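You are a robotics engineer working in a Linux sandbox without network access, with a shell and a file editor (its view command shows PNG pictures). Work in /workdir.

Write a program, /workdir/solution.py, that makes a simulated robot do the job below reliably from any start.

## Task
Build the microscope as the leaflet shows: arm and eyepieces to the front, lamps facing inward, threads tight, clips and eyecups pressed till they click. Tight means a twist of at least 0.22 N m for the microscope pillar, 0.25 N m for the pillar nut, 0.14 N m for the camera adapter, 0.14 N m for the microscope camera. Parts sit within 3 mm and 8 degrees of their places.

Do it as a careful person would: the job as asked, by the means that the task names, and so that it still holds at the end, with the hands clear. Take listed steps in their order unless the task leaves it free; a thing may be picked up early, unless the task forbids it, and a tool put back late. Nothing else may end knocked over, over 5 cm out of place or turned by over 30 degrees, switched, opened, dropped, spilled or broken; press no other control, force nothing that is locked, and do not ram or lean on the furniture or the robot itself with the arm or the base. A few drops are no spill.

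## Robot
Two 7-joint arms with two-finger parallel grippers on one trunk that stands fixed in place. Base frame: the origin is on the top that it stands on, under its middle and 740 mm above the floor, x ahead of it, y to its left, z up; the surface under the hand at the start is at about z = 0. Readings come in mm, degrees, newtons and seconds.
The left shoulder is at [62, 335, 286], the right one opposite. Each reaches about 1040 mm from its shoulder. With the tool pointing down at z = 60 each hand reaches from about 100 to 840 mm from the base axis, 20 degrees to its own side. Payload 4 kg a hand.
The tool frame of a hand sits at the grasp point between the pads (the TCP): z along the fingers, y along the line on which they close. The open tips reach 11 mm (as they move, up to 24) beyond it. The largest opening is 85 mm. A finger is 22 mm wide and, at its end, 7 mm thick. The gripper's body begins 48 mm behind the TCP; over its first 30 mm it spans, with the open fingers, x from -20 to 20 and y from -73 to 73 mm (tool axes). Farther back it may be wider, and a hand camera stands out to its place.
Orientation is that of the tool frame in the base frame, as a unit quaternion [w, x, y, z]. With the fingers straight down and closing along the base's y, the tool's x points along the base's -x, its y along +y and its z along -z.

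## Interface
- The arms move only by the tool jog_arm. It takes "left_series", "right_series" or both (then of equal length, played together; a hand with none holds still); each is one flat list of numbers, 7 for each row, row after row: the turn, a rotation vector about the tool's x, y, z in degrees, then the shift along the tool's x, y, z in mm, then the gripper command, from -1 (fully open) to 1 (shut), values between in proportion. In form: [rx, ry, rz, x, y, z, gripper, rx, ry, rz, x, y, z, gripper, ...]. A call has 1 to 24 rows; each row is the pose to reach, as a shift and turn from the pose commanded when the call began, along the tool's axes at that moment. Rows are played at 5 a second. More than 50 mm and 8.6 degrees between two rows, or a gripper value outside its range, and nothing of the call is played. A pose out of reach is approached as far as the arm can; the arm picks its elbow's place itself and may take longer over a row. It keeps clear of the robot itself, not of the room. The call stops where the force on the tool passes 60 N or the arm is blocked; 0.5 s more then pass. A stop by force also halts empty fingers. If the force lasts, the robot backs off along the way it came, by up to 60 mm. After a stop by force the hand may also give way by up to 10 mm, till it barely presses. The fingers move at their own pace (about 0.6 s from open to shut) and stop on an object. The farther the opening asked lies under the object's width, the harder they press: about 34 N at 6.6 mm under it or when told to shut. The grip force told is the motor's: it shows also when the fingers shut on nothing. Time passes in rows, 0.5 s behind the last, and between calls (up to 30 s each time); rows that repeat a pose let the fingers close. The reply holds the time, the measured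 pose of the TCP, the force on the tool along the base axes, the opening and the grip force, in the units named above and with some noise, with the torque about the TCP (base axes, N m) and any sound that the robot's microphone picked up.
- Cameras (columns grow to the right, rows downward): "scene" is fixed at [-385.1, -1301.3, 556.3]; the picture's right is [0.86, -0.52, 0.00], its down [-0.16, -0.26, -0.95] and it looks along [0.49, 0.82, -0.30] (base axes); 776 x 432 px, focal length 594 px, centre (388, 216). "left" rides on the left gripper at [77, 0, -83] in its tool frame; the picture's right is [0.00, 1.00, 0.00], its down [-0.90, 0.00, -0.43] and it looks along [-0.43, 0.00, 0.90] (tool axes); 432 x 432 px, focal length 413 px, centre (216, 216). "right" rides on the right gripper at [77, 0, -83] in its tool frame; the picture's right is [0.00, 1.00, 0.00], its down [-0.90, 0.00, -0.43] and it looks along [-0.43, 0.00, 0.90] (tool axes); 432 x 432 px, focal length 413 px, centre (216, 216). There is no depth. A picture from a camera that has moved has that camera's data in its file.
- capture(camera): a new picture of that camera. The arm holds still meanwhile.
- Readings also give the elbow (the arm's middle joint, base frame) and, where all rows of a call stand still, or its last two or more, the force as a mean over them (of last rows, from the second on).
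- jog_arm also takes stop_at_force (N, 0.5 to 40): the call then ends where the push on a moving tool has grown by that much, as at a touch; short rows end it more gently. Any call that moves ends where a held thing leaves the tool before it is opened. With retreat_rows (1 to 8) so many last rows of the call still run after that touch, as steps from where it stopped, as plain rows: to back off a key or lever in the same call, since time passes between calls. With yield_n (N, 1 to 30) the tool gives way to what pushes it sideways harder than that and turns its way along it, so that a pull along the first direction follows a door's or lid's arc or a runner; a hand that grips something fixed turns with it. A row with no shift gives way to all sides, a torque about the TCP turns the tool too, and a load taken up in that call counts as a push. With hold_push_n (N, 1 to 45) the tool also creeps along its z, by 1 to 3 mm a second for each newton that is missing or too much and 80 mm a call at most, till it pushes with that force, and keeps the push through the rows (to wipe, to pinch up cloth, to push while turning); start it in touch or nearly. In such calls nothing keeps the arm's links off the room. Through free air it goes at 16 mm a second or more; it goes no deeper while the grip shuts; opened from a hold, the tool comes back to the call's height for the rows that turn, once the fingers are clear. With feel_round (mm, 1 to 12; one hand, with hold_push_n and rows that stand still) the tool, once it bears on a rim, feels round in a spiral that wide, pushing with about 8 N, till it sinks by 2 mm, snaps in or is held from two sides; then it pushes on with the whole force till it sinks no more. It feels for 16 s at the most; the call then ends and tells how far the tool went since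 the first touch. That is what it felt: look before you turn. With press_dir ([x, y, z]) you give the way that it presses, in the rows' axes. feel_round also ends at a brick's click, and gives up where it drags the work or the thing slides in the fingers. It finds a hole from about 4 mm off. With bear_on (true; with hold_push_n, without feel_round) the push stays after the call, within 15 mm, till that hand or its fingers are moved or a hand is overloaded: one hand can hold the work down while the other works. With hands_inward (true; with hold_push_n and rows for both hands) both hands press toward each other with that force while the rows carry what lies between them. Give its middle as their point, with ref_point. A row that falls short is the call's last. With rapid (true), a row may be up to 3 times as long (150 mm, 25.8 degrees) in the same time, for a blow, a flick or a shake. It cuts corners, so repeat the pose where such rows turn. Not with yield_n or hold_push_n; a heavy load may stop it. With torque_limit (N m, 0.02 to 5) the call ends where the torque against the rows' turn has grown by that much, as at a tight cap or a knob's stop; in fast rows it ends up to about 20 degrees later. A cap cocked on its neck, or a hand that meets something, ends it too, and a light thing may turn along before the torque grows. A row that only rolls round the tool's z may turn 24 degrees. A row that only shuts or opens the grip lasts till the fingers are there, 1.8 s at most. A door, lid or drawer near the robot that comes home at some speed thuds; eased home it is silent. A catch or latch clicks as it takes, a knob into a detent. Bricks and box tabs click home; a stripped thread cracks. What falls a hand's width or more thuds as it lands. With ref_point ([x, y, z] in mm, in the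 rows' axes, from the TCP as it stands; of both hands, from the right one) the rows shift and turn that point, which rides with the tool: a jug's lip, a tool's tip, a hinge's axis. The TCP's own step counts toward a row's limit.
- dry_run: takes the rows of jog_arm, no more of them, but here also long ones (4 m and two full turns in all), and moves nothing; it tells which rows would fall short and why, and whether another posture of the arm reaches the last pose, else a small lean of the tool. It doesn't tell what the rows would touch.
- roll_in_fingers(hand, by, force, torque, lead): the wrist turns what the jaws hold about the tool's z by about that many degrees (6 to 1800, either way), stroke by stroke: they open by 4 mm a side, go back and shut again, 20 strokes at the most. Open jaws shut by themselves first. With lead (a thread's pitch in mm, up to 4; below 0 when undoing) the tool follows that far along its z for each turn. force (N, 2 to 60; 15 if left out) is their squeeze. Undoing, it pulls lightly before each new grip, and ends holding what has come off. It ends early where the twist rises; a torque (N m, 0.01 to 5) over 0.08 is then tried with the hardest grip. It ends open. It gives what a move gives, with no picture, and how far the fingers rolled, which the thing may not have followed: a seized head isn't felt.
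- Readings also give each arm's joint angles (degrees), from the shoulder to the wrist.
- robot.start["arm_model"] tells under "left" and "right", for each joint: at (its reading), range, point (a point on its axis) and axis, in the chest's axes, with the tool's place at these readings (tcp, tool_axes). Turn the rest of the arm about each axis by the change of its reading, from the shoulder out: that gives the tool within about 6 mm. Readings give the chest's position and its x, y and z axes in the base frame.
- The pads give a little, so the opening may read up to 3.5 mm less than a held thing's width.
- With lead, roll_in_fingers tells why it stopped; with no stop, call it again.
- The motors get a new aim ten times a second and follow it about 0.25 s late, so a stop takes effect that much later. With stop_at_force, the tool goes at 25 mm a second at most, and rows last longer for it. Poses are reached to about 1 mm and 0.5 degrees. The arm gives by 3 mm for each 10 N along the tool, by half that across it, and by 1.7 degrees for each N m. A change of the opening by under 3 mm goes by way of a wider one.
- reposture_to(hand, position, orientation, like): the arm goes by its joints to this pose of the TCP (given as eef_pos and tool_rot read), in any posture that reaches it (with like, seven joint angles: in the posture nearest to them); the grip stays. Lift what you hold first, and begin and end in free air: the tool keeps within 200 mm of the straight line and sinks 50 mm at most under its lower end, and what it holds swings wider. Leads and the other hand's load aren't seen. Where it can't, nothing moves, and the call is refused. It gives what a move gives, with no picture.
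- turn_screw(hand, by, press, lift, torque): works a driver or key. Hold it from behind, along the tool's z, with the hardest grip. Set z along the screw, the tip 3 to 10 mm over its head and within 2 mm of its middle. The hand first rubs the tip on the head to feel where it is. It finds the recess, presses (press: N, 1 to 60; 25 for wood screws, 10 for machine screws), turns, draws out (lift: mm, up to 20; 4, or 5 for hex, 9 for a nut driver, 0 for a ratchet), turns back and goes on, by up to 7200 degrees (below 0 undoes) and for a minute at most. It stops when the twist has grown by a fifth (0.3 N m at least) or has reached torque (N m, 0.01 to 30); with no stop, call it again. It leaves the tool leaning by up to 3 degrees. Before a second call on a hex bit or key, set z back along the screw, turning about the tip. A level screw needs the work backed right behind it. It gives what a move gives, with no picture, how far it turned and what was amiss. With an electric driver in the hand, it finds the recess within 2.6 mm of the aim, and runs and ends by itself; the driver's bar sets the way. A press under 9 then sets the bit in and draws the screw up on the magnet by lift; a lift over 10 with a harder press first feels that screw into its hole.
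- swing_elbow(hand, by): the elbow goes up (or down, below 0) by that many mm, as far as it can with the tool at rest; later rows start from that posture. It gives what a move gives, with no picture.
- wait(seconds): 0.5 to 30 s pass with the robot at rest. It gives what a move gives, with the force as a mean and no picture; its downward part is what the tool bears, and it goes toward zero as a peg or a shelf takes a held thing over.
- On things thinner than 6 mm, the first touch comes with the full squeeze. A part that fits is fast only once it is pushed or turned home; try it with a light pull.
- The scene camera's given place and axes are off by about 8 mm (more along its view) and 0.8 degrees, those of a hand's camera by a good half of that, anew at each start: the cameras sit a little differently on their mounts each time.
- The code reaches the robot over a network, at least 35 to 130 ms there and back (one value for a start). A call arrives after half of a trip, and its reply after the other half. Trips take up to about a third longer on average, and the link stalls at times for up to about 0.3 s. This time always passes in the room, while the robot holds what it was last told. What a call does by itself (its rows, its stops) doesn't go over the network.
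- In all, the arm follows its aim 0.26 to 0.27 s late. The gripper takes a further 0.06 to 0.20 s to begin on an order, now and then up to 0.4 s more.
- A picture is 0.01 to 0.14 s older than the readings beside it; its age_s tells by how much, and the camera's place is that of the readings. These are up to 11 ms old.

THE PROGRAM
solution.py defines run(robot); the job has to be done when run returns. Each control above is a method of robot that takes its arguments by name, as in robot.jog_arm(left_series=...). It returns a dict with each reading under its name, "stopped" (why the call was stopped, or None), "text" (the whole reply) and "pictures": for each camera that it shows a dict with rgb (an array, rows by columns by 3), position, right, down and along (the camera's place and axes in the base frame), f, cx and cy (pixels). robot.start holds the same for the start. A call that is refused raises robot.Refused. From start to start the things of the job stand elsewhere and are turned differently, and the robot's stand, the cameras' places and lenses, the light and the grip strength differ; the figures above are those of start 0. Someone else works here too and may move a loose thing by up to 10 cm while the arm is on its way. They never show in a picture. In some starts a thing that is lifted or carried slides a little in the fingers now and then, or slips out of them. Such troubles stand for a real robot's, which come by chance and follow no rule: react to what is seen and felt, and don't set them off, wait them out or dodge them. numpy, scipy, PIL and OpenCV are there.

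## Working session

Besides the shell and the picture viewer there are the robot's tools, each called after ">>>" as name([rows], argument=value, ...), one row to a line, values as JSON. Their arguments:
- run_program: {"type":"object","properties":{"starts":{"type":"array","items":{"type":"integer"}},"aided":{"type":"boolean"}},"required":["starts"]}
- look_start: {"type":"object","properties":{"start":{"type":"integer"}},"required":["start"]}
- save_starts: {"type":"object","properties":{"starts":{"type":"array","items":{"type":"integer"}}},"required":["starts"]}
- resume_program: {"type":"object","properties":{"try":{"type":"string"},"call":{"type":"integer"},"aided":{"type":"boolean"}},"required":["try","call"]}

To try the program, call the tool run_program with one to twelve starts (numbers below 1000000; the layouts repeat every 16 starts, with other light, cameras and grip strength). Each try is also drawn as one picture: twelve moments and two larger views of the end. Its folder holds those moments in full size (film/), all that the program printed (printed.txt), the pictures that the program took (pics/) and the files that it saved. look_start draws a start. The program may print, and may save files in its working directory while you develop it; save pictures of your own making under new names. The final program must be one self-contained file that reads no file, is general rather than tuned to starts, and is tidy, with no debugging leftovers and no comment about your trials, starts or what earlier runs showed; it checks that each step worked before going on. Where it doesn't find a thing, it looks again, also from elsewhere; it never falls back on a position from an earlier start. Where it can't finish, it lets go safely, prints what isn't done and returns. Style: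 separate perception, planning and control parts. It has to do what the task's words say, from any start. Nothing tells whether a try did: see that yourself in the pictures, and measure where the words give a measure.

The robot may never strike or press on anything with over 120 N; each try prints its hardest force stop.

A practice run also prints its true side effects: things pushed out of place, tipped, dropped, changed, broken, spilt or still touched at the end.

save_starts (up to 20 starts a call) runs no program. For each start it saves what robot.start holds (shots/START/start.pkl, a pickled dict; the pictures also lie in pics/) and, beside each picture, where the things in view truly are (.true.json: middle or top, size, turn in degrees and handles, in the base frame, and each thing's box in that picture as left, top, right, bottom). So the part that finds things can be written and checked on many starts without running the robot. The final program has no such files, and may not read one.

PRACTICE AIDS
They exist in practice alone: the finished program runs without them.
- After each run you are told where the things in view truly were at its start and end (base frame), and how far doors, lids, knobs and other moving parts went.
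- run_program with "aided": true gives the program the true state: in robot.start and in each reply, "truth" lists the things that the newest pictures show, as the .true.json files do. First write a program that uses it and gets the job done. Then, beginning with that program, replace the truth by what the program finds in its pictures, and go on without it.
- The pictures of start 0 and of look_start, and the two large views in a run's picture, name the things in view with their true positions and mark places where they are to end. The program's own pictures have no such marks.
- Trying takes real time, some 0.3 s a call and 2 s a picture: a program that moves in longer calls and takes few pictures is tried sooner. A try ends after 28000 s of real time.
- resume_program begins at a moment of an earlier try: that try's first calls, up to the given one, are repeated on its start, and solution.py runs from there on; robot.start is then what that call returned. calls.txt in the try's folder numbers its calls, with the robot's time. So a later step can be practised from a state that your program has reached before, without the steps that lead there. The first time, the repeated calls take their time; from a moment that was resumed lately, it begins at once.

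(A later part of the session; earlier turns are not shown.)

```bash
cd /workdir && cat src/00_head.py src/20_models.py
```

```text
"""Builds the stereo microscope of the leaflet with a two-armed robot.

The file has five parts: geometry, the models of the parts and of the hand,
perception, planning and control.  The job that ties them together comes last.
Lengths are in mm and angles in degrees; a pose is a 4 x 4 matrix.
"""
import contextlib
import copy
import itertools
import re
from collections import Counter
from dataclasses import dataclass
from functools import cached_property, lru_cache, partial

import cv2
import numpy as np
from scipy.spatial import ConvexHull, cKDTree
from scipy.spatial.transform import Rotation



# ======================================================================
# Models of the parts and of the hand
# ======================================================================

DARK, WHITE, CHROME, BLUE, RED, BRASS, GREY, WOOD = range(8)
TINTS = np.array([[45, 45, 48], [205, 203, 200], [160, 160, 160], [25, 70, 170],
                  [185, 25, 22], [170, 130, 30], [80, 82, 90], [150, 108, 68]], float)


def tube_mesh(inner, outer, height, material):
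    return Mesh([lathe([(inner, 0, material), (outer, 0), (outer, height), (inner, height), (inner, 0)])])


def lamp_sockets():
    profile = [(None, 20, DARK), (0, 20), (0, 42), (4.9, 42), (4.9, 22), (None, 22)]
    return [slab(23, 23, 1.5, profile, shift(-20, 72 * side)) for side in (-1, 1)]


def base_mesh():
    solids = [slab(210, 180, 16, [(None, 0, WHITE), (2.6, 0), (0, 2.6), (0, 15), (1.5, 18.5), (5, 20), (None, 20)]),
              lathe([(4.7, 20, CHROME), (4.7, 33.8), (4, 34.5), (0, 34.5)], shift(75), 20),
              lathe([(34.7, 20, WHITE), (34.7, 22.6), (29.5, 22.6, GREY), (29.5, 20.5), (0, 20.5)], shift(-20), 48)]
    boss = [(7, 20, CHROME), (7, 27.7), (2.9, 27.7), (2.9, 20), (0, 20)]
    return Mesh([*solids, *lamp_sockets(), *(lathe(boss, shift(26, 22 * side), 20) for side in (-1, 1))])


def clip_mesh():
    return Mesh([lathe([(0, 0, CHROME), (2.4, 0), (2.4, 7.3), (6, 7.3), (6, 18), (5, 19), (0, 19)], sides=20),
                 block((-42, -4), (-3.8, 3.8), (8.5, 9.3), CHROME)])


def lamp_mesh():
    neck = [(0, 0, 44.5), (0, 0, 65.7), (5, 0, 77), (16.5, 0, 79)]
    shade = [(0, 0, DARK), (9, 0), (9, 15), (5, 21), (0, 21)]
    return Mesh([block((-6, 6), (-6, 6), (0, 22), DARK), block((-8, 8), (-8, 8), (22, 44.5), DARK, 1.2),
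                 *(rod(a, b, 3.9, CHROME) for a, b in zip(neck, neck[1:])),
                 lathe(shade, shift(30, 0, 65.4) @ turn('y', -43), 24)])


def arm_mesh():
    knob = [(0, 26.3, DARK), (17, 26.3), (17, 43.8), (14, 46.8), (0, 46.8)]
    return Mesh([block((-28, 28), (-25, 25), (0, 60), WHITE, 6),
                 lathe([(11.5, 60.05, WHITE), (11.49, 60.1, GREY), (0, 60.1)]),
                 lathe([(0, -0.1, GREY), (11.49, -0.1, WHITE), (11.5, -0.05)]),
                 block((-40, -28), (-15, 15), (15.5, 55.5), DARK),
                 block((-66, -28), (-19.6, 19.6), (0, 15.3), WHITE),
                 lathe([(26.5, 0, WHITE), (35, 0), (35, 15.4), (26.5, 15.4), (26.5, 0)], shift(-95), 48),
                 *(lathe(knob, shift(-11, 0, 35.5) @ turn('x', angle)) for angle in (-90, 90))])


def tube_mouth(side):
    """The mouth of one of the head's two eyepiece tubes."""
    return shift(-49, 31 * side, 69.7) @ turn('y', -45)


def head_mesh():
    tube = [(15.5, -50, WHITE), (15.5, -24, DARK), (15.5, 0), (12.1, 0), (12.1, -24), (0, -24)]
    return Mesh([lathe([(0, 0, DARK), (20, 0), (20, 11)]),
                 block((-28, 28), (-47, 47), (11, 51), WHITE, 6, 4),
                 lathe([(16, 51, DARK), (16, 65), (10.8, 65), (10.8, 51.5, GREY), (0, 51.5)], shift(9)),
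                 *(lathe(tube, tube_mouth(side)) for side in (-1, 1))])


MESHES = {
    'base': base_mesh(),
    'disc': Mesh([lathe([(0, 0, DARK), (29, 0), (29, 8), (0, 8)], sides=48)]),
    'clip': clip_mesh(),
    'lamp': lamp_mesh(),
    'pillar': Mesh([lathe([(0, 0, CHROME), (20.3, 0), (20.3, 12), (18, 16), (11, 16), (11, 199), (5, 199),
                           (5, 210.3), (4.3, 211), (0, 211)])]),
    'sleeve': tube_mesh(11.5, 17, 104, GREY),
    'arm': arm_mesh(),
    'collar': tube_mesh(12, 19, 20, BLUE),
    'nut': Mesh([lathe([(0, 12, DARK), (5, 12), (5, 0), (19.7, 0), (19.7, 15.6), (15.3, 20, GREY), (0, 20)])]),
    'zoom': Mesh([lathe([(0, 0, DARK), (22.7, 0), (22.7, 18.5, WHITE), (26, 18.5), (26, 48), (29, 48), (29, 56, DARK),
                         (29.5, 56), (29.5, 76), (29, 76, WHITE), (29, 100), (21, 100), (21, 90), (0, 90)], sides=48)]),
    'head': head_mesh(),
    'relay': Mesh([lathe([(0, 0, BRASS), (10, 0), (10, 26), (7.3, 26, GREY), (0, 26)])]),
    'adapter': Mesh([lathe([(0, 9, DARK), (16.5, 9), (16.5, 0, CHROME), (20, 0), (20, 19), (17, 23), (17, 38),
                            (11.7, 38, DARK), (11.7, 44), (9, 44), (9, 41), (0, 41)])]),
    'camera': Mesh([lathe([(12.3, 8, DARK), (12.3, 0), (16.7, 0), (16.7, 8)]),
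                    slab(48, 48, 5, [(None, 8, RED), (0, 8), (0, 44.2), (0.8, 45), (4, 45, GREY), (None, 45)])]),
    'eyepiece': Mesh([lathe([(0, 0, CHROME), (11.2, 0), (11.2, 24.5, DARK), (15, 24.5), (15, 46.6), (12.7, 46.6),
                             (12.7, 52), (9.2, 52, GREY), (0, 52)])]),
    'eyecup': Mesh([lathe([(13, 0, DARK), (16.8, 0), (16.8, 9), (18.5, 17), (17.4, 17), (10.2, 7), (10.2, 5.6),
                           (13, 5.6), (13, 0)])]),
}

# The base's rounded rim shows no sharp edges, so its exact place is taken from its sockets.
LANDMARKS = MESHES | {'base': Mesh(lamp_sockets())}

# Things that stay where they are.  A rack's frame lies under the first thing that it holds.
SOCKETS, POSTS = (0, 70), ((20, -68), (20, -110))
SOCKET_SOLID = (26, 26, 1, [(0, 3, WOOD), (0, 24), (6.3, 24), (6.3, 3), (None, 3)])
SOCKET = Mesh([slab(*SOCKET_SOLID)])
LAMP_RACK = Mesh([block((-20, 64), (-22.5, 92.5), (0, 3), WOOD, 3), *(slab(*SOCKET_SOLID, shift(y=y)) for y in SOCKETS)])
DISC_RACK = Mesh([block((-32, 32), (-123, 33), (0, 3), WOOD, 3), lathe([(20, 3, WOOD), (20, 12), (0, 12)]),
                  *(lathe([(7.5, 3, WOOD), (7.5, 13.6), (2.8, 13.6), (2.8, 6), (0, 6)], shift(*post), 16) for post in POSTS)])
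PEDESTAL = Mesh([lathe([(47, 0, WHITE), (47, 290), (35, 330), (0, 340)], sides=20)])
MAST = Mesh([lathe([(38, 0, GREY), (38, 90), (0, 90)], sides=16), rod((0, 0, 60), (-260, 0, 620), 24, GREY)])


def fingertip_reach(width):
    """How far the fingertips stand out beyond the TCP."""
    return np.interp(width, [0, 15, 42, 65, 85], [23.9, 24.3, 22.3, 17.9, 10.9])


def finger_boxes(width):
    """The bounds (x, y, z) of the links of both fingers in the tool frame."""
    tip, inner = fingertip_reach(width), width / 2
    links = [(11, inner, inner + 7, tip - 38, tip), (7.5, inner + 7, inner + 14, tip - 45, tip - 7),
             (14, inner, inner + 32, tip - 58, tip - 38), (20, inner / 2, 50 + 0.28 * width, -50, tip - 50)]
    return [((-half, half), sorted((side * near, side * far)), (back, front))
            for half, near, far, back, front in links for side in (-1, 1)]


def hand_boxes(width):
    """The fingers, the gripper's body and the cameras on it."""
    spread = 62 + 0.14 * width
    return np.array(finger_boxes(width) + [
        ((-20, 20), (-spread, spread), (-95, -46)), ((-57, 97), (-23, 23), (-140, -76)),
        ((-38, 38), (-42, 42), (-140, -88)), ((-45, 90), (-46, 46), (-190, -140))])


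@dataclass(frozen=True)
class Grip:
    """Where the fingers take a part: across a width, between a floor and a top, in the part's axes or in
    axes turned from them.  Beyond the shoulder's radius their corners may dip under the floor.
    Where the part lies on its side, there is some room under the middle of the grip."""
    width: float
    floor: float
    top: float
    azimuths: tuple = tuple(range(0, 360, 15))
    centre: float = 0.0
    shoulder: float = 22.0
    turned: tuple = ('x', 0)
    room: float = 0.0


SQUARE, LENGTHWISE, CROSSWISE = (0, 90, 180, 270), (90, 270), (0, 180)
FLIPPED = ('x', 180)

# The first grip is the one to fit a part with; the others serve where it has fallen over or is hemmed in.
GRIPS = {
    'disc': (Grip(58, 3.4, 8), Grip(58, 1.4, 8), Grip(58, -6.6, 0, turned=FLIPPED)),
    'clip': (Grip(12, 10.3, 18, shoulder=4.2), Grip(12, -17.5, -7.3, CROSSWISE, shoulder=6, turned=FLIPPED),
             Grip(12, -4, 6, CROSSWISE, 13, turned=('y', -90))),
    'lamp': (Grip(16, 24.5, 44.5, SQUARE, shoulder=12), Grip(16, 33, 44.5, SQUARE, shoulder=12),
             Grip(11.5, -21, 0, SQUARE, shoulder=9, turned=FLIPPED, room=2),
             Grip(29.4, 50, 64, LENGTHWISE, -42, turned=('y', 47), room=-6.7)),
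    'pillar': (Grip(22, 165, 199), Grip(22, 80, 199), Grip(22, 50, 199, room=3)),
    'sleeve': (Grip(34, 72, 104), Grip(34, 45, 104), Grip(34, 25, 104)),
    'arm': (Grip(68, 37, 55, LENGTHWISE, -6), Grip(50, 30, 60, CROSSWISE, 16), Grip(68, 18, 55, LENGTHWISE, -6),
            Grip(50, -30, 0, CROSSWISE, 16, turned=FLIPPED), Grip(39.2, -15, 0, CROSSWISE, -44, turned=FLIPPED),
            Grip(60, -12, 28, LENGTHWISE, -30, turned=('y', 90))),
    'collar': (Grip(38, 3, 20),),
    'nut': (Grip(39.5, 3, 15.6), Grip(39.5, -15.6, 0, turned=FLIPPED)),
    'zoom': (Grip(58, 77, 100), Grip(58, 52, 100), Grip(52, 25, 47, shoulder=30), Grip(52, -47, -18.5, turned=FLIPPED)),
    'head': (Grip(32, 52.7, 65, centre=9), Grip(56, 18, 47, LENGTHWISE), Grip(56, -44, -15, LENGTHWISE, turned=FLIPPED),
             Grip(40, -10, 0, turned=FLIPPED), Grip(65, -16, 7, LENGTHWISE, 32.5, turned=('y', -90)),
             Grip(65, -2, 20, LENGTHWISE, -32.5, turned=('y', 90))),
    'relay': (Grip(20, 15.5, 26), Grip(20, 3, 26), Grip(20, -23, 0, turned=FLIPPED)),
    'adapter': (Grip(34, 24.5, 38), Grip(40, 2, 19), Grip(40, -19, 0, turned=FLIPPED)),
    'camera': (Grip(48, 20, 44, SQUARE), Grip(48, 10, 44, SQUARE), Grip(48, -40, -8, SQUARE, turned=FLIPPED)),
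    'eyepiece': (Grip(30, 27, 46.6), Grip(22.4, -23, 0, turned=FLIPPED)),
    'eyecup': (Grip(35, 2.5, 17), Grip(35, -14.5, 0, turned=FLIPPED)),
}
PILLAR_FOOT = Grip(40.6, 2, 12)

# The sides on which a part lies steadily enough to be put down for a while.
BOTTOM, BACK, FLANKS = (0, 0, -1), (1, 0, 0), ((0, 1, 0), (0, -1, 0))
STEADY_SIDES = {kind: (BOTTOM, BACK) for kind in MESHES} | {
    'lamp': FLANKS, 'clip': (BOTTOM, *FLANKS), 'head': (BOTTOM, BACK, *FLANKS), 'arm': (BOTTOM, BACK, *FLANKS)}

WEIGHTS = {kind: 0.5 for kind in MESHES} | {'pillar': 4.1, 'arm': 3.7, 'zoom': 3.7, 'head': 3.4, 'camera': 1.2}

# The turn about its own axis after which a part looks the same; 0 for round parts.
SYMMETRY = {kind: 0 for kind in MESHES} | {'base': 360, 'clip': 360, 'lamp': 360, 'arm': 360, 'head': 360, 'camera': 90}


@dataclass(frozen=True)
class Thread:
    """A part rests this high on the start of its thread, and is pushed (N) as it runs down by its turns.
    It needs a twist (N m).  It is tightened stage by stage, each a twist and a push, as far as the fingers can."""
    start: float
    turns: int
    push: float
    needed: float
    stages: tuple

    @property
    def harder_stages(self):
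        """The stages for a second try: those with more push than the first, if there are any."""
        return [stage for stage in self.stages if stage[1] > self.stages[0][1]] or self.stages


PILLAR_THREAD = Thread(6.4, 4, 4, 0.22, ((0.25, 0), (0.33, 0), (0.43, 0)))
NUT_THREAD = Thread(9, 6, 4, 0.25, ((0.30, 0), (0.36, 0)))

# The head sits loosely on the zoom body, so only a push keeps it from turning along.
PORT_STAGES = ((0.16, 15), (0.19, 18), (0.23, 23))
ADAPTER_THREAD, CAMERA_THREAD = Thread(3, 3, 9, 0.14, PORT_STAGES), Thread(2, 3, 9, 0.14, PORT_STAGES)


@dataclass(frozen=True)
class Step:
    """A step of the leaflet: a part goes in by a depth, to its seat on a part built before.
    It has a lead if the first stretch of that way is a loose fit."""
    name: str
    kind: str
    onto: str
    seat: np.ndarray
    depth: float
    lead: float = 0.0
    click: bool = False
    thread: Thread = None

    @property
    def mouth(self):
        """The height over its seat at which the part enters the close fit."""
        return self.depth - self.lead

    @property
    def rest(self):
        """The height over its seat at which the part first bears."""
        return self.thread.start if self.thread else 0.0


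STEPS = [
    Step('stage disc', 'disc', 'base', shift(-20, 0, 20.5), 2.2),
    *(Step(f'{name} clip', 'clip', 'base', shift(26, 22 * side, 20.4), 7.3, click=True)
      for name, side in (('first', 1), ('second', -1))),
    *(Step(f'{name} lamp', 'lamp', 'base', shift(-20, 72 * side, 20) @ turn('z', -90 * side), 22)
      for name, side in (('first', 1), ('second', -1))),
    Step('pillar', 'pillar', 'base', shift(75, 0, 20), 14.5, thread=PILLAR_THREAD),
    Step('riser sleeve', 'sleeve', 'pillar', shift(z=16), 195, lead=12),
    Step('focus arm', 'arm', 'pillar', shift(z=120), 91, lead=12),
    Step('collar', 'collar', 'pillar', shift(z=180), 31, lead=12),
    Step('pillar nut', 'nut', 'pillar', shift(z=200), 11, thread=NUT_THREAD),
    Step('zoom body', 'zoom', 'focus arm', shift(-95, 0, 15.4 - 48), 48, lead=18.5),
    Step('viewing head', 'head', 'zoom body', shift(z=89), 11),
    Step('relay lens', 'relay', 'viewing head', shift(9, 0, 51.5), 13.5),
    Step('camera adapter', 'adapter', 'viewing head', shift(9, 0, 57), 8, thread=ADAPTER_THREAD),
    Step('camera', 'camera', 'camera adapter', shift(z=38) @ turn('z', -8), 6, thread=CAMERA_THREAD),
    *(Step(f'{name} eyepiece', 'eyepiece', 'viewing head', tube_mouth(side) @ shift(z=-24.5), 24.5)
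      for name, side in (('first', 1), ('second', -1))),
    *(Step(f'{name} eyecup', 'eyecup', f'{name} eyepiece', shift(z=46.6), 5.4, click=True)
      for name in ('first', 'second')),
]
STEP_OF = {step.name: step for step in STEPS}
```

```bash
cd /workdir && cat src/36_finding.py; cat overlay.py; cat t6.py; cat tmp/xf.py tmp/xl.py
```

```text
@dataclass(eq=False)
class Part(Body):
    kind: str
    quality: float = 0.0

    @property
    def lean(self):
        return angle_between(self.pose[:3, 2], UP)

    @property
    def plumb(self):
        """Whether it stands square on what bears it, so that its height and its lean are known."""
        return self.lean < 0.5


def usual_pose(kind):
    """How a part stands when it is laid out: in its rack or on the desk."""
    return {'disc': shift(z=12), 'clip': shift(z=6.3), 'lamp': shift(z=3.3) @ turn('y', 3)}.get(kind, np.eye(4))


@lru_cache(maxsize=None)
def resting_poses(kind):
    """The ways in which a part may lie on a flat surface."""
    mesh, poses = MESHES[kind], []
    sideways = [(1, 0, 0)] if SYMMETRY[kind] < 360 else [(0, 1, 0), (0, -1, 0), (1, 0, 0), (-1, 0, 0)]
    for down in [(0, 0, -1), *sideways, (0, 0, 1)]:
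        pose = mesh.toppled(np.array(down, float))
        if all(angle_between(pose[2, :3], known[2, :3]) > 20 for known in poses):
            poses.append(shift(*-apply(pose, mesh.mass_centre)[:2]) @ pose)
    return poses[:{'base': 1, 'sleeve': 2, 'collar': 2, 'lamp': 3}.get(kind)]


class Volume:
    """What some views show at each point of a grid over the desk: the mean likeness to each material,
    and in the last plane whether any of them sees through that point to the desk or to a known thing."""

    CELL, LAYER, LAYERS = 3.0, 5.0, 58

    def __init__(self, views, low, high, known):
        self.low = np.array(low, float)
        self.shape = tuple(np.ceil((high - self.low)[::-1] / self.CELL).astype(int))
        self.planes = np.zeros((self.LAYERS, WOOD + 1, *self.shape), np.uint8)
        self.seen = np.zeros((self.LAYERS, *self.shape), bool)
        images = []
        for view in views:
            clear, heights = view.background(known)
            images.append((np.dstack([view.likeness[..., :WOOD], np.full_like(clear, 255), clear]), heights))
        for layer, planes in enumerate(self.planes):
            z = layer * self.LAYER
            total, clear = np.zeros((*self.shape, WOOD + 1), np.uint16), planes[-1]
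            for view, (image, heights) in zip(views, images):
                window, values = self.slice_of(view, cv2.copyTo(image, (heights < z + 4).astype(np.uint8)), z)
                if values is not None:
                    total[window] += values[..., :-1]
                    clear[window] = np.maximum(clear[window], values[..., -1])
            self.seen[layer] = total[..., -1] > 200
            planes[:WOOD] = (total[..., :-1] * (255 / np.maximum(total[..., -1:], 330, dtype=np.float32))).transpose(2, 0, 1)

    def slice_of(self, view, image, z):
        """The window of the grid that a view covers at a height, and what its image holds there."""
        corners = view.on_plane([[0, 0], [0, 1], [1, 0], [1, 1]] * view.size, z)[:, :2]
        cells = np.clip((corners - self.low) / self.CELL, 0, self.shape[::-1]).astype(int)
        (left, top), (right, bottom) = cells.min(0), cells.max(0)
        if left == right or top == bottom or view.eye[2] < z + 40:
            return None, None
        origin = np.r_[self.low + self.CELL * np.array([left, top]), z]
        lens = np.array([[view.focal, 0, view.centre[0]], [0, view.focal, view.centre[1]], [0, 0, 1]])
        warp = lens @ view.pose[:3, :3].T @ np.c_[self.CELL * np.eye(3)[:, :2], origin - view.eye]
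        values = cv2.warpPerspective(image, warp, (int(right - left), int(bottom - top)),
                                     flags=cv2.INTER_LINEAR | cv2.WARP_INVERSE_MAP)
        return np.s_[top:bottom, left:right], values

    def places(self, mask):
        return self.low + self.CELL * np.argwhere(mask)[:, ::-1]

    def footprints(self, bodies, margin=0):
        """The cells under some bodies."""
        mask = np.zeros(self.shape, np.uint8)
        for body in bodies:
            cells = np.rint((body.cloud[:, :2] - self.low) / self.CELL).astype(np.int32)
            cv2.fillConvexPoly(mask, cv2.convexHull(cells), 1)
        return cv2.distanceTransform(1 - mask, cv2.DIST_L2, 3) <= margin / self.CELL

    def mean_over(self, points, channel=-1):
        """For each place of the grid, the mean of a plane at points that lie so far from it."""
        cells = np.rint(points / [self.CELL, self.CELL, self.LAYER]).astype(int)
        rows, columns = self.shape
        total = np.zeros(self.shape, np.uint16)
        for u, v, layer in cells:
            if abs(u) < columns and abs(v) < rows and layer < self.LAYERS:
                total[max(-v, 0):rows - max(v, 0), max(-u, 0):columns - max(u, 0)] += \
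                    self.planes[layer, channel, max(v, 0):rows - max(-v, 0), max(u, 0):columns - max(-u, 0)]
        return total * np.float32(1 / 255 / len(points))

    def candidates(self, kind, rest, allowed, count=15):
        """The likeliest poses on the allowed cells, with their scores, of a part that lies as in the given pose."""
        patches, shell, core = probes(MESHES[kind], rest)
        strictness = np.clip(120 / (np.ptp(shell[:, 2]) + 5), 1, 6)     # a tall part hides what is round it
        period = SYMMETRY[kind] if rest[2, 2] ** 2 > 0.999 else 360
        yaws = np.linspace(0, period, int(np.radians(period) * np.abs(shell[:, :2]).max() / 7) + 1, endpoint=False)
        best, best_yaw = np.zeros((2, 2, *self.shape), np.float32)
        for yaw in yaws:
            turned, half = turn('z', yaw), int(yaw // 180)
            score = self.mean_over(apply(turned, shell)) ** strictness * (1 - 0.8 * self.mean_over(apply(turned, core)))
            for material, points in patches:
                score *= self.mean_over(apply(turned, points), material) ** (1 / len(patches))
            best_yaw[half, score > best[half]] = yaw
            best[half] = np.maximum(best[half], score * allowed)
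        found = []
        while len(found) < count and best.max() > 0.03:
            half, v, u = peak = np.unravel_index(best.argmax(), best.shape)
            found.append((best[peak], shift(*self.low + self.CELL * np.array([u, v])) @ turn('z', best_yaw[peak]) @ rest))
            cv2.circle(best[half], (int(u), int(v)), 5, 0, -1)
        return found

    def clutter(self, known):
        """Points on the things that aren't known, as high as they may be, and all places that they cover."""
        solid = np.logical_and.accumulate((self.planes[:, -1] < 128) | ~self.seen)
        covered = solid[0] & self.seen[0] & ~self.footprints(known, 12)
        bulky = cv2.morphologyEx(covered.astype(np.uint8), cv2.MORPH_OPEN, np.ones((4, 4), np.uint8))
        heights = cv2.dilate((solid.sum(0) * bulky).astype(np.uint8), np.ones((2, 2), np.uint8)) * self.LAYER
        lowest = cv2.erode(heights, np.ones((7, 7), np.uint8))
        sparse = np.zeros(self.shape, bool)
        sparse[::3, ::3] = True
        layers = [np.insert(self.places(sparse & (heights >= z) & (lowest < z + 10)), 2, z, axis=1)
                  for z in np.arange(10, self.LAYERS * self.LAYER + 1, 10)]
        return np.vstack(layers), self.places(covered | ~self.seen[0])


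def probes(mesh, pose):
    """Patches of points on the top of a solid with their materials, points in the air round it, and points in it."""
    points, faces = mesh.scatter(2000)
    points, normals = apply(pose, points), mesh.normals[faces] @ pose[:3, :3].T
    materials, plan = mesh.materials[faces], cKDTree(points[:, :2])
    cover = np.array([points[close, 2].max() for close in plan.query_ball_point(points[:, :2], 2)])
    order = np.argsort(-points[:, 2])
    highest = order[np.unique(np.floor(points[order, :2] / 2), axis=0, return_index=True)[1]]
    top = np.isin(np.arange(len(points)), highest) & (normals[:, 2] > -0.1) & (cover < points[:, 2] + 4)
    upper = points[:, 2] > points[top, 2].max() - 25
    patches = [(material, points[top & (materials == material) & (upper == high)])
               for material in set(materials) for high in (True, False)]
    patches = [(material, thinned(patch, 30)) for material, patch in patches if len(patch) > 0.08 * top.sum()]
    free = np.all([plan.query((points + distance * normals)[:, :2])[0] > 3.5 for distance in (5.5, 25)], axis=0)
    shell = points + 5.5 * normals
    return patches, thinned(shell[free & (shell[:, 2] > points[:, 2].min())], 70), thinned(points[top] - 2 * UP, 30)


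def thinned(items, count):
    return items[np.random.default_rng(0).permutation(len(items))[:count]]


def pixel_index(pixels):
    return tuple(np.rint(pixels).astype(int).T[::-1])


def near(bodies, body, distance=200):
    """The other bodies within a distance of one."""
    return [other for other in bodies if other is not body
            and np.linalg.norm(other.middle[:2] - body.middle[:2]) < distance + other.mesh.radius]


def colour_match(body, views, known):
    """The share of a body's surface that has the right colour in the views."""
    points, faces = body.mesh.scatter(400)
    points, normals = apply(body.pose, points), body.mesh.normals[faces] @ body.pose[:3, :3].T
    right, total = 0.0, 1e-6
    for view in views:
        pixels, _ = view.project(points)
        weights = (unit(view.eye - points) * normals).sum(1) * view.inside(pixels)
        shown = np.flatnonzero(weights > 0.2)
        shown = shown[~view.hidden(points[shown], [body, *near(known, body), *view.own_parts])]
        materials = body.mesh.materials[faces[shown]]
        likeness = view.likeness[pixel_index(pixels[shown])] / 255
        match = likeness[np.arange(len(shown)), materials]
        mirrored = np.where(materials == CHROME, likeness[:, WOOD] * (normals[shown, 2] < 0.6), 0)
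        right += weights[shown] @ np.maximum(match, mirrored)
        total += weights[shown].sum()
    return right / total


def contour_match(body, views, known):
    """The share of a body's contour that lies on edges of the views, and the share with the background beside it."""
    sums = np.full(3, 1e-6)
    for view in views:
        outline = Outline(body, view, near(known, body), 3)
        if len(outline.index):
            beside = outline.pixels + 3.5 * outline.normals
            behind = view.eye + view.rays(beside) * (outline.depths + 2 * body.mesh.radius)[:, None]
            weights = outline.weights * outline.rim * ~view.hidden(behind, [body, *view.own_parts])
            fitness = outline.nearest(np.zeros(len(weights)), 1.2)[1]
            sums += weights.sum(), weights @ fitness, weights @ view.background(known)[0][pixel_index(beside)] / 255
    return sums[1:] / max(sums[0], 40)


def views_of(body, views, known=(), count=4):
    """The views that show a body best."""
    top = np.r_[body.middle[:2], body.cloud[:, 2].max()]

    def shows(view):
        pixel, depth = view.project(body.middle)
        return depth > 60 and view.inside(pixel, 8) and not view.hidden(top[None], view.own_parts + near(known, body))[0]

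    def distance(view):
        pixel, depth = view.project(body.middle)
        return depth * (1 + (np.abs(pixel - view.centre).max() / view.centre[0]) ** 4)

    return sorted(filter(shows, views), key=distance)[:count]


def examine(kind, pose, views, known, freedom=1.0):
    """Fits a part near a pose and judges how well it explains the views.
    The freedom tells how far its height and its lean may still be off."""
    part = Part(MESHES[kind], pose, kind)
    views, others = views_of(part, views, known), near(known, part)
    turning = 250 / part.mesh.radius if SYMMETRY[kind] or 5 < part.lean < 175 else 0
    freedom *= not part.plumb
    if kind == 'lamp' and part.lean < 10:
        others.append(Body(SOCKET, level_pose(pose)))
    for _ in range(2 if views else 0):
        fit = fit_pose(part, views, [2.5, 2.5, 1.5 * freedom, 2.5 * freedom, 2.5 * freedom, turning], others)
        moved, part.pose = gap(part.pose, fit.pose), fit.pose
        edged, free = contour_match(part, views, known)
        part.quality = np.sqrt(fit.support * edged * free * colour_match(part, views, known))
        part.quality *= 1 - min(3 * sunk_share(part, others), 0.6)
        if part.quality < 0.2 or (moved[0] < 3 and moved[1] < turning + 1):
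            break
    part.pose = shift(z=max(-part.cloud[:, 2].min(), 0)) @ part.pose
    return part


def polished(part, views, known):
    """The part fitted on, free to lean on other things, for as long as that explains the views better."""
    best = part
    for _ in range(4):
        part = examine(part.kind, part.pose @ turn('x', 0.6 * part.plumb), views, known, freedom=2.5)
        if part.quality > best.quality + (0.08 if best.plumb else 0.01):
            best = part
        elif part.quality < best.quality + 0.01:
            break
    return best


def grounded(part, others):
    """The pose of a part that seems to float, let down on to what is under it."""
    points, below = part.cloud, np.vstack([[[0, 0, -1]], *(other.cloud for other in others)])
    columns = cKDTree(below[:, :2]).query_ball_point(points[:, :2], 2.5)
    gaps = [z - below[column, 2][below[column, 2] < z + 3].max(initial=0) for z, column in zip(points[:, 2], columns)]
    return shift(z=-np.clip(min(gaps), 0, 5)) @ part.pose


def sunk_share(part, others):
    """The share of a part that would be in the desk or in other things."""
    points = thinned(part.cloud, 300)
    sunk = points[:, 2] < -2.5
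    for other in near(others, part, part.mesh.radius):
        sunk |= other.mesh.depths(apply(inverse(other.pose), points)) > 2.5
    return sunk.mean()


def overlap(part, other):
    """Whether two parts claim much of the same room."""
    small, large = sorted((part.cloud, other.cloud), key=len)
    return (cKDTree(large).query(small, distance_upper_bound=3)[0] < 3).mean() > 0.4


def find_racks(parts, views):
    """The racks, found from the parts that stand in them."""
    lamps, discs, clips = ([part.pose for part in parts if part.kind == kind and part.lean < 8 and part.pose[2, 3] > least]
                           for kind, least in (('lamp', 1.5), ('disc', 8), ('clip', 5)))
    guesses = [[Body(LAMP_RACK, level_pose(lamp) @ shift(y=-y)) for lamp in lamps for y in SOCKETS],
               [Body(DISC_RACK, shift(*disc[:2, 3]) @ turn('z', heading(clip[:2, 3] - disc[:2, 3]) - heading(post)))
                for disc in discs for clip in clips for post in POSTS
                if abs(np.linalg.norm(clip[:2, 3] - disc[:2, 3]) - np.hypot(*post)) < 5]]
    racks = []
    for bodies in filter(None, guesses):
        fits = [fit_pose(body, views_of(body, views), [1, 1, 0, 0, 0, 1.5], near(parts, body), body.pose) for body in bodies]
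        racks.append(Body(bodies[0].mesh, max(fits, key=lambda fit: fit.support).pose))
    return racks


class Desk:
    """What is known of the desk: the parts, loose or built, the things that stay, and the clutter."""

    LOW, HIGH = np.array([-60, -1050]), np.array([760, 500])
    SURE, LIKELY, POSSIBLE = 0.58, 0.48, 0.36       # how well a part must explain the views

    def __init__(self, shoulders):
        self.fixtures = [Body(MAST, np.eye(4)), *(Body(PEDESTAL, shift(*shoulder[:2])) for shoulder in shoulders)]
< truncated lines 291-319 >
...reach, hints=()):
        """Looks for the missing parts round a place, also where they were believed to be."""
        low, high = np.maximum(place[:2] - reach, self.LOW), np.minimum(place[:2] + reach, self.HIGH)
        if not hints:
            self.search(views, low, high, self.SURE + 0.05, 6)
        self.search(views, low, high, self.LIKELY if len(views) < 2 else self.POSSIBLE, 30, fallen=True, hints=hints)

    def search(self, views, low, high, least, tries, fallen=False, hints=()):
        """Adds the missing parts that show between two corners of the desk."""
        missing, known = self.missing(), self.things()
        if not missing:
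            return
        volume, pool = Volume(views, low, high, known), []
        for kind, count in missing.items():
            found, good = [], []
            for pose in [hint.pose for hint in hints if hint.kind == kind] + self.rack_places(kind) \
                    + self.guesses(volume, kind, fallen)[:tries]:
                found.append(examine(kind, pose, views, known))
                if found[-1].quality > 0.62 and not any(overlap(found[-1], part) for part in good):
                    good.append(found[-1])
                if len(good) == count and not fallen:
                    break
            found.sort(key=lambda part: -part.quality)
            pool += [polished(part, views, known) if fallen and rank < 4 * count and part.quality > 0.15 else part
                     for rank, part in enumerate(found)]
        for part in sorted(pool, key=lambda part: -part.quality * part.mesh.radius ** 0.1 * (1 if part.lean < 135 else 0.8)):
            rivals = self.loose() + [other for other in [*self.built.values(), *self.mistakes] if other.kind == part.kind]
            if (part.quality > least + 0.12 * (part.kind == 'clip') and self.missing()[part.kind]
                    and not any(overlap(part, other) for other in near(rivals, part, 100))):
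                self.parts.append(part)
                if part.kind == 'base':
                    self.built['base'] = part
                elif hints and not part.plumb:
                    part.pose = grounded(part, near(known, part, part.mesh.radius))

    def racks_of(self, kind):
        return [rack for rack in self.racks if rack.mesh is {'lamp': LAMP_RACK, 'clip': DISC_RACK}.get(kind)]

    def rack_places(self, kind):
        """The poses that a part may have in its rack."""
        places = [shift(y=y) for y in SOCKETS] if kind == 'lamp' else \
            [shift(*post) @ turn('z', yaw) for post in POSTS for yaw in range(0, 360, 20)]
        return [rack.pose @ place @ usual_pose(kind) for rack in self.racks_of(kind) for place in places]

    def guesses(self, volume, kind, fallen):
        """Poses at which a part may be, the likeliest first."""
        base, racks = [self.built['base']] if 'base' in self.built else [], self.racks_of(kind)
        on_base = volume.footprints(base)
        free = ~volume.footprints([part for part in self.things() if isinstance(part, Part) and part not in base
                                   and part.cloud[:, 2].min() < 60 and part.kind != 'disc'] + self.fixtures[1:])
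        options = [] if racks else [(usual_pose(kind), free & ~on_base, 1)]
        if fallen:
            regions = (0, ~on_base, 1), (20, on_base, 1), (0, volume.footprints(racks, 45) & ~on_base, 3)
            options += [(shift(z=z) @ pose, free & cells, weight) for pose in resting_poses(kind)
                        for z, cells, weight in regions if cells.any()]
        found = []
        for rest, allowed, weight in options:
            for score, pose in volume.candidates(kind, rest, allowed, 15 if fallen else 30):
                centre = apply(pose, MESHES[kind].mass_centre)
                raised = any(over(rack, centre) for rack in self.racks) and not np.allclose(rest, usual_pose(kind))
                found.append((score * weight, shift(z=3 if raised else 0) @ pose))
        return [pose for _, pose in sorted(found, key=lambda entry: -entry[0])]

    def review(self, views, wanted=None):
        """Checks the loose parts that the views show well, and forgets those that aren't there any more."""
        for part in self.loose():
            known = self.things([part])
            showing = [view for view in views_of(part, views, known)
                       if part is wanted or shown_share(part, view, known) > 0.8]
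            if showing:
                seen = examine(part.kind, part.pose, showing, known, freedom=0.4)
                if seen.quality < (0.33 if part is wanted else 0.2):
                    self.forget(part)
                elif part is wanted or gap(seen.pose, part.pose)[0] > 3 and seen.quality > self.LIKELY:
                    part.pose, part.quality = seen.pose, seen.quality

    def forget(self, part):
        self.parts.remove(part)
        self.lost.append(part.middle)

    def move_built(self, name, pose):
        """Notes a new pose of a built part, and of all that is built on it."""
        change = pose @ inverse(self.built[name].pose)
        moved = {name}
        for step in STEPS:
            if step.onto in moved and step.name in self.built:
                moved.add(step.name)
        for other in moved:
            self.built[other].pose = change @ self.built[other].pose

    def free_places(self, radius):
        """Places with nothing but the bare desk within a radius."""
        taken = cKDTree(np.vstack([self.covered, *(body.cloud[:, :2] for body in self.things())]))
        grid = np.mgrid[90:600:30, -800:400:30].reshape(2, -1).T.astype(float)
        return grid[taken.query(grid)[0] > radius]

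    def places_near(self, wish, radius, keep_off):
        """Free places for a thing with a radius, well apart and away from some points, first those near a wish."""
        places = []
        for margin, count in ((55, 5), (25, 9)):
            for place in sorted(self.free_places(radius + margin), key=lambda place: np.linalg.norm(place - wish[:2])):
                if (len(places) < count and all(np.linalg.norm(place - other) > 80 for other in places)
                        and all(np.linalg.norm(place - point[:2]) > radius + 110 for point in keep_off)):
                    places.append(place)
        return places

    def back_wall(self):
        """Points that bound the room behind the parts, which the cameras don't look at."""
        x = max([625, *(part.middle[0] for part in self.parts if part is not self.held)]) + 75
        return np.mgrid[x:x + 1, -1100:800:30, 0:720:30].reshape(3, -1).T


def over(body, point):
    local = apply(inverse(body.pose), point)
    return (local[:2] > body.mesh.low[:2]).all() and (local[:2] < body.mesh.high[:2]).all()


def shown_share(body, view, known):
    """The share of a body that is in a view and not behind other things."""
    points = thinned(body.cloud, 60)
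    return (view.inside(view.project(points)[0], 6) & ~view.hidden(points, view.own_parts + near(known, body))).mean()
import pickle as _pk, os as _os, time as _time
np.set_printoptions(precision=2,suppress=True,linewidth=200)
class Watched:
    me=None
    def __init__(s,r): s.r=r; s.n=0; s.start=r.start; s.Refused=r.Refused; s.t=r.start.get('time',0); s.last_text=''; Watched.me=s; s.kept=0; s.t0=_time.time()
    def __getattr__(s,k):
        f=getattr(s.r,k)
        def g(**a):
            s.n+=1; r=f(**a); s.t=r.get('time',s.t); s.last_text=r['text'][-260:]
            if r.get('stopped') and not any(o in a for o in('stop_at_force','torque_limit')): _out('  STOPPED',k,r['stopped'])
            snd=r.get('sound') or r.get('heard')
            if snd: _out('  SOUND',snd)
            return r
        return g
def _fmt(a): return '%.2f'%a if isinstance(a,(float,np.floating)) else str(a)
def _out(*a):
    w=Watched.me
    with open('log.txt','a') as f: f.write('%4d %6.0f '%(w.n,w.t)+' '.join(map(_fmt,a))+'\n')
def _draw(body,v,size=300):
    o=Outline(body,v)
    if not len(o.index): return np.zeros((size,size,3),np.uint8)
    c=(o.pixels.min(0)+o.pixels.max(0))/2; r=np.ptp(o.pixels,axis=0).max()/2+14; k=size/2/r
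    im=cv2.warpAffine(v.rgb[...,::-1].copy(),np.array([[k,0,size/2-k*c[0]],[0,k,size/2-k*c[1]]]),(size,size),flags=cv2.INTER_CUBIC)
    im=(255*(im/255)**.75).astype(np.uint8)
    for p,ff in zip((o.pixels-c)*k+size/2,o.nearest(np.zeros(len(o.index)),1.0)[1]): cv2.circle(im,(int(p[0]*16),int(p[1]*16)),11,(0,255,0) if ff>.3 else (0,0,255),-1,cv2.LINE_AA,4)
    return im
def _kind(mesh): return next((k for k,m in [*MESHES.items(),*LANDMARKS.items()] if m is mesh),None)
def _pack(v):
    own=[(_kind(b.mesh),b.pose,None if _kind(b.mesh) else 2*float(np.abs(b.mesh.quads[:12,:,1]).min())) for b in v.own_parts]
    return dict(jpg=cv2.imencode('.png',v.rgb)[1],told=v.told,pose=v.pose,f=v.focal,side=v.camera,own=own)
def log(*a,keep=None):
    w=Watched.me
    if keep:
        name='k%04d_%d'%(w.n,w.kept); w.kept+=1; a=(*a,name); _os.makedirs('keep',exist_ok=True)
        cv2.imwrite(f'keep/{name}.jpg',np.hstack([_draw(keep[0],v) for v in keep[1:]]))
        _pk.dump(dict(kind=_kind(keep[0].mesh),pose=keep[0].pose,views=[_pack(v) for v in keep[1:]],built=[(n,p.kind,p.pose) for n,p in w.job.desk.built.items()]),open(f'keep/{name}.pkl','wb'))
    _out(*a)
def log_parts(desk,views,kind=None):
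    w=Watched.me; _os.makedirs('keep',exist_ok=True)
    _pk.dump(dict(views=[_pack(v) for v in views],parts=[(p.kind,p.pose,p.quality) for p in desk.parts],racks=[(r.mesh is LAMP_RACK,r.pose) for r in desk.racks]),open('keep/s%04d.pkl'%w.n,'wb'))
    _out('parts; missing',list(desk.missing()),'racks',len(desk.racks),'cpu %.0f'%_time.process_time(),' | '.join('%s %d,%d,%.0f L%d q%.2f'%(p.kind,*p.pose[:3,3],p.lean,p.quality) for p in desk.loose() if kind in(None,p.kind)))
def checkpoint(job,tasks):
    w=Watched.me; d=job.desk; _out('=====',tasks[0][0],'real %.0f cpu %.0f'%(_time.time()-w.t0,_time.process_time())); _os.makedirs('state',exist_ok=True)
    _pk.dump(dict(n=w.n,left=[t[0] for t in tasks],parts=[(p.kind,p.pose,p.quality) for p in d.parts],built={k:d.parts.index(p) for k,p in d.built.items()},racks=[(r.mesh is LAMP_RACK,r.pose) for r in d.racks],
      clutter=d.clutter,covered=d.covered,twists=job.twists,strength=job.planner.strength,hands={k:(h.command,h.mount_error,h.mount) for k,h in job.crew.hands.items()},
      rd={k:v for k,v in job.crew.hands['left'].readings.items() if k not in('pictures','truth')}),open('state/%04d.pkl'%w.n,'wb'))
    if STOP_AT and STOP_AT in tasks[0][0]: raise Trouble('dev stop')
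_State=_pk.load(open(RESUME,'rb')) if RESUME else None
if _State:
    _Hand_init=Hand.__init__
    def _init(s,robot,readings,sounds,side):
        for k,v in _State['rd'].items(): readings.setdefault(k,v)
        robot.start=dict(robot.start,arm_model=_State['rd']['arm_model'],**{'chest position':_State['rd']['chest position']})
        s.robot,s.readings,s.side,s.sounds=robot,readings,side,sounds; s.linkage=Linkage(robot.start,side); s.command,s.mount_error,s.mount=_State['hands'][side]
    Hand.__init__=_init
def resume(job,tasks):
    w=Watched.me; w.job=job; S=_State
    if not S: return False
    d=job.desk; w.n=S['n']; d.parts=[Part(MESHES[k],p,k,q) for k,p,q in S['parts']]; d.built={k:d.parts[i] for k,i in S['built'].items()}
    d.racks=[Body(LAMP_RACK if a else DISC_RACK,p) for a,p in S['racks']]; d.clutter,d.covered=S['clutter'],S['covered']; job.twists=S['twists']; job.planner.strength=S['strength']
    while tasks[0][0]!=S['left'][0]: tasks.pop(0)
    return True
def fail_fast(job):
    w=Watched.me; w.fails=w.__dict__.get('fails',0)+1
    if w.fails>MAX_FAILS: job.clear_away=lambda:None; raise Trouble('dev: too many troubles')
_print=print
def print(*a):
    _print(*a); _out('PRINT',*a)
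def log_plan(t):
    if t is None: return _out('plan NONE')
    g=t.start.grasp; k=t.start.station.part.kind
    _out('plan',k,t.side,'grip',GRIPS[k].index(g.grip) if g.grip in GRIPS[k] else '-','tilt',g.tilt,'az',g.azimuth,'len',float(g.length),'cost',float(t.cost),*(('via',t.end.station.pose[:2,3].round(),'up',t.end.station.pose[2,2]) if t.end.station.fee else ()))
def inject_drop(fitter,pose):
    w=Watched.me; h=fitter.hold; done=w.__dict__.setdefault('dropped',set()); rng=np.random.default_rng(w.n+int(abs(h.hand.pose[0,3])*10))
    if not DROPS or h.part.kind not in DROPS.split(',') or h.part.kind in done: return
    done.add(h.part.kind); r=fitter.crew.route(h.hand,h.hand.pose,h.tool_for(pose),np.vstack([hand_boxes(h.hand.width),load_box(h.part.mesh,h.load)]),loaded=True)
    rows=paced(r,46,8.); n=max(1,int(len(rows)*rng.uniform(.1,.8))); rows=rows[:min(n+3,22)]; org=h.hand.pose; v=h.hand.series(inverse(org)@rows); k=next(iter(v))
    for i in range(max(len(rows)-3,0),len(rows)): v[k][7*i+6]=float(max(1-(h.hand.width+14)/42.5,-1))
    h.hand.call('jog_arm',**v); h.hand.rest(); h.hand.set_opening(0); _out('INJECTED DROP',h.part.kind,h.body.middle.round())
    raise Trouble('dev drop')
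import fcntl as _fc
def _locked(f):
    def g(*a,**k):
        while True:
            for i in range(3):
                h=open('/tmp/stock%d.lock'%i,'w')
                try: _fc.flock(h,_fc.LOCK_EX|_fc.LOCK_NB)
                except OSError: h.close(); continue
                try: return f(*a,**k)
                finally: h.close()
            import select; select.select([],[],[],2)
    return g
Desk.take_stock=_locked(Desk.take_stock)
cv2.setNumThreads(1)
exec(open('/workdir/t5.py').read().split("if __name__")[0])
for n in map(int,sys.argv[1:]):
    job,out,desc=setup(n); D=job.desk; F=job.fitter; t=time.time()
    for st in STEPS:
        c=[p for p in D.loose() if p.kind==st.kind]
        part=c[0] if c else Part(MESHES[st.kind],np.eye(4),st.kind)
        if not c: D.parts.append(part)
        part.pose=job.seat_of(st); D.built[st.name]=part
    p=D.built['zoom body']; h=F.choose(partial(job.planner.hold,Station(p.pose,UP,part=p,sweep=-2),GRIPS['zoom'][:2]),p)
    print(n,'%.0fs'%(time.time()-t),out,h and (desc(h),h.start.grasp.azimuth),flush=True)

def _tighten_pillar(self):
    pillar, twist = self.desk.built['pillar'], self.twists['pillar']
    stages=[s for s in PILLAR_THREAD.stages if s[0]>twist]
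    if twist<.3:
        with contextlib.suppress(OutOfReach):
            self.take_hold(pillar, (PILLAR_FOOT,), sweep=Fitter.LAST_STROKE)
            self.twists['pillar'] = max(twist, self.fitter.tighten(pillar.pose[:3, 3].copy(), stages))
            self.fitter.let_go()
Job.tighten_pillar=_tighten_pillar

_cp0=checkpoint
def checkpoint(job,tasks):
    _cp0(job,tasks)
    r=job.crew.hands['left'].robot.capture(camera='scene'); T=r.get('truth') or []; b=job.desk.built['base'].pose
    if T: _out('TRUTH',' | '.join('%s %d,%d,%d y%d t%d'%(t['name'].split()[-1],*t['centre'],t['yaw'],t['tilt']) for t in T if np.linalg.norm(np.array(t['centre'][:2])-b[:2,3])<170))
```

```bash
cd /workdir && sed -n 288,322p src/36_finding.py; cat t5.py; cat tmp/yaws.py; ls runs | tail -12; nproc; free -g
```

```text
    def __init__(self, shoulders):
        self.fixtures = [Body(MAST, np.eye(4)), *(Body(PEDESTAL, shift(*shoulder[:2])) for shoulder in shoulders)]
        self.racks, self.parts, self.built = [], [], {}
        self.held = None
        self.lost, self.mistakes, self.base_in_doubt = [], [], False
        self.clutter, self.covered = np.zeros((0, 3)), np.zeros((0, 2))

    def things(self, without=()):
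        return [body for body in self.fixtures + self.racks + self.parts if body not in (*without, self.held)]

    def loose(self):
        return [part for part in self.parts if part not in self.built.values() and part is not self.held]

    def missing(self):
        wanted = Counter(['base', *(step.kind for step in STEPS)])
        return wanted - Counter(part.kind for part in self.parts)

    def take_stock(self, views):
        """Finds the parts, their racks and the clutter in views of the whole desk."""
        for least, tries in ((self.SURE, 8), (self.LIKELY, 30)):
            self.search(views, self.LOW, self.HIGH, least, tries)
        self.racks += [rack for rack in find_racks(self.loose(), views) if all(rack.mesh is not old.mesh for old in self.racks)]
        for part in self.loose():
            places = self.rack_places(part.kind)
            if places and min(gap(part.pose, place)[0] for place in places) > 6:
                self.parts.remove(part)
        self.search(views, self.LOW, self.HIGH, self.POSSIBLE, 50, fallen=True)
        clutter, self.covered = Volume(views, self.LOW, self.HIGH, self.things()).clutter(self.things())
        self.clutter = clutter[clutter[:, 0] > 110]

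    def search_near(self, views, place, reach, hints=()):
        """Looks for the missing parts round a place, also where they were believed to be."""
        low, high = np.maximum(place[:2] - reach, self.LOW), np.minimum(place[:2] + reach, self.HIGH)
        if not hints:
exec(open('/workdir/dev.py').read())
def log(*a,**k): pass
def log_plan(t): pass
class R:
    Refused=KeyError
def setup(n):
    r=R(); r.start=pickle.load(open(f'/workdir/runs/{RUNS[n]}/survey.pkl','rb'))['start']; job=Job(r); D=job.desk; C=job.crew; job.twists['pillar']=.3
    d=pickle.load(open(f'/workdir/tmp/desk_{n}.pkl','rb')); D.parts=[Part(MESHES[k],p,k,q) for k,p,q in d['parts']]; D.racks=[Body(LAMP_RACK if a else DISC_RACK,p) for a,p in d['racks']]
    for p in D.parts: p.pose=shift(z=max(-p.cloud[:,2].min(),0))@p.pose
    D.clutter,D.covered=d['clutter'],d['covered']; D.built['base']=next(p for p in D.parts if p.kind=='base'); out=[]
    for k,h in C.hands.items():
        h.readings[k+'_eef_pos']=C.parks[k][:3,3]; h.readings[k+'_tool_rot']=np.roll(Rotation.from_matrix(C.parks[k][:3,:3]).as_quat(),1); h.reaches=lambda p:True; h.robot.last_text=''
    F=job.fitter; C.inspect=lambda p:p
    def desc(t):
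        g=t.start.grasp; k=t.start.station.part.kind
        return '%s%s:%d/%.1f'%(t.side[0].upper(),GRIPS[k].index(g.grip) if g.grip in GRIPS[k] else '',g.tilt,t.cost)
    def take(t):
        p=t.start.station.part; out.append(p.kind[:4]+('*' if p.lean>8 else '')+' '+desc(t)); F.hold=Hold(None,p,None,0,None)
    def put(pose): F.hold.part.pose=pose; out[-1]+='>'
    F.take,F.put_down=take,put
    rooms=C.rooms
    def rooms2(w=(),clutter=True,slack=0):
        if not clutter: out.append('!C')
        return rooms(w,clutter,slack)
    C.rooms=rooms2
    return job,out,desc
if __name__=='__main__' and 't5' in sys.argv[0]:
  for n in map(int,sys.argv[1:]):
    job,out,desc=setup(n); D=job.desk; F=job.fitter; t=time.time()
    def hold(name,grip,sweep=0):
        p=D.built[name]; h=F.choose(partial(job.planner.hold,Station(p.pose,UP,part=p,sweep=sweep),grip),p); out.append('[%s %s]'%(name[-6:],desc(h) if h else 'NONE'))
    for st in STEPS[:int(os.environ.get('UPTO',99))]:
        seat=job.seat_of(st); job.planner.shunned.clear()
        def ins(step,spin):
            if abs(heading(spin[:3,0]))>10 and step.kind=='lamp': out[-1]+='@'
            return job.seat_of(step)@spin
        job.insert=ins; F.seat=lambda *a:None; F.let_go=lambda:None
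        try: job.bring(st); part=F.hold.part
        except Trouble as e:
            out.append(st.kind+' FAIL'); c=[p for p in D.loose() if p.kind==st.kind]
            if c: part=c[0]
            else: part=Part(MESHES[st.kind],seat,st.kind); D.parts.append(part)
        if job.planner.shunned: out[-1]+='(%d)'%len(job.planner.shunned)
        part.pose=seat; D.built[st.name]=part
        if st.name=='pillar': hold('pillar',(PILLAR_FOOT,),27)
        if st.kind=='nut': hold('focus arm',GRIPS['arm'][:2],4)
    if 'UPTO' not in os.environ: hold('camera',GRIPS['camera'][:2],5); hold('focus arm',GRIPS['arm'][:2],-2)
    print(n,'%.0fs'%(time.time()-t),', '.join(out),flush=True)
import sys,re
for run in sys.argv[1:]:
    out=[];name=''
    for l in open(run+'/log.txt'):
        if '=====' in l: name=l.split('=====')[1].split('real')[0].strip()
        if 'TRUTH' in l:
            d={m[0]:int(m[1]) for m in re.findall(r'(\w+) [-\d,]+ y(-?\d+)',l)}
            if 'arm' in d and 'sleeve' in d and re.search(r'arm [-\d]+,[-\d]+,170',l):
                w=lambda a:(a+180)%360-180
                out.append('%s:%d%s'%(name.replace('the ','').replace('make sure that','ms')[:14].replace(' ','_'),w(d['arm']-d['base']),'/%d'%w(d['head']-d['base']) if re.search(r'head [-\d]+,[-\d]+,23',l) else ''))
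    print(run[-2:],' '.join(out))
034_start22
034_start27
035_start64
035_start65
035_start66
035_start67
035_start68
035_start69
035_start70
035_start71
035_start72
035_start73
2
               total        used        free      shared  buff/cache   available
Mem:               3           0           3           0           0           3
Swap:              0           0           0
```

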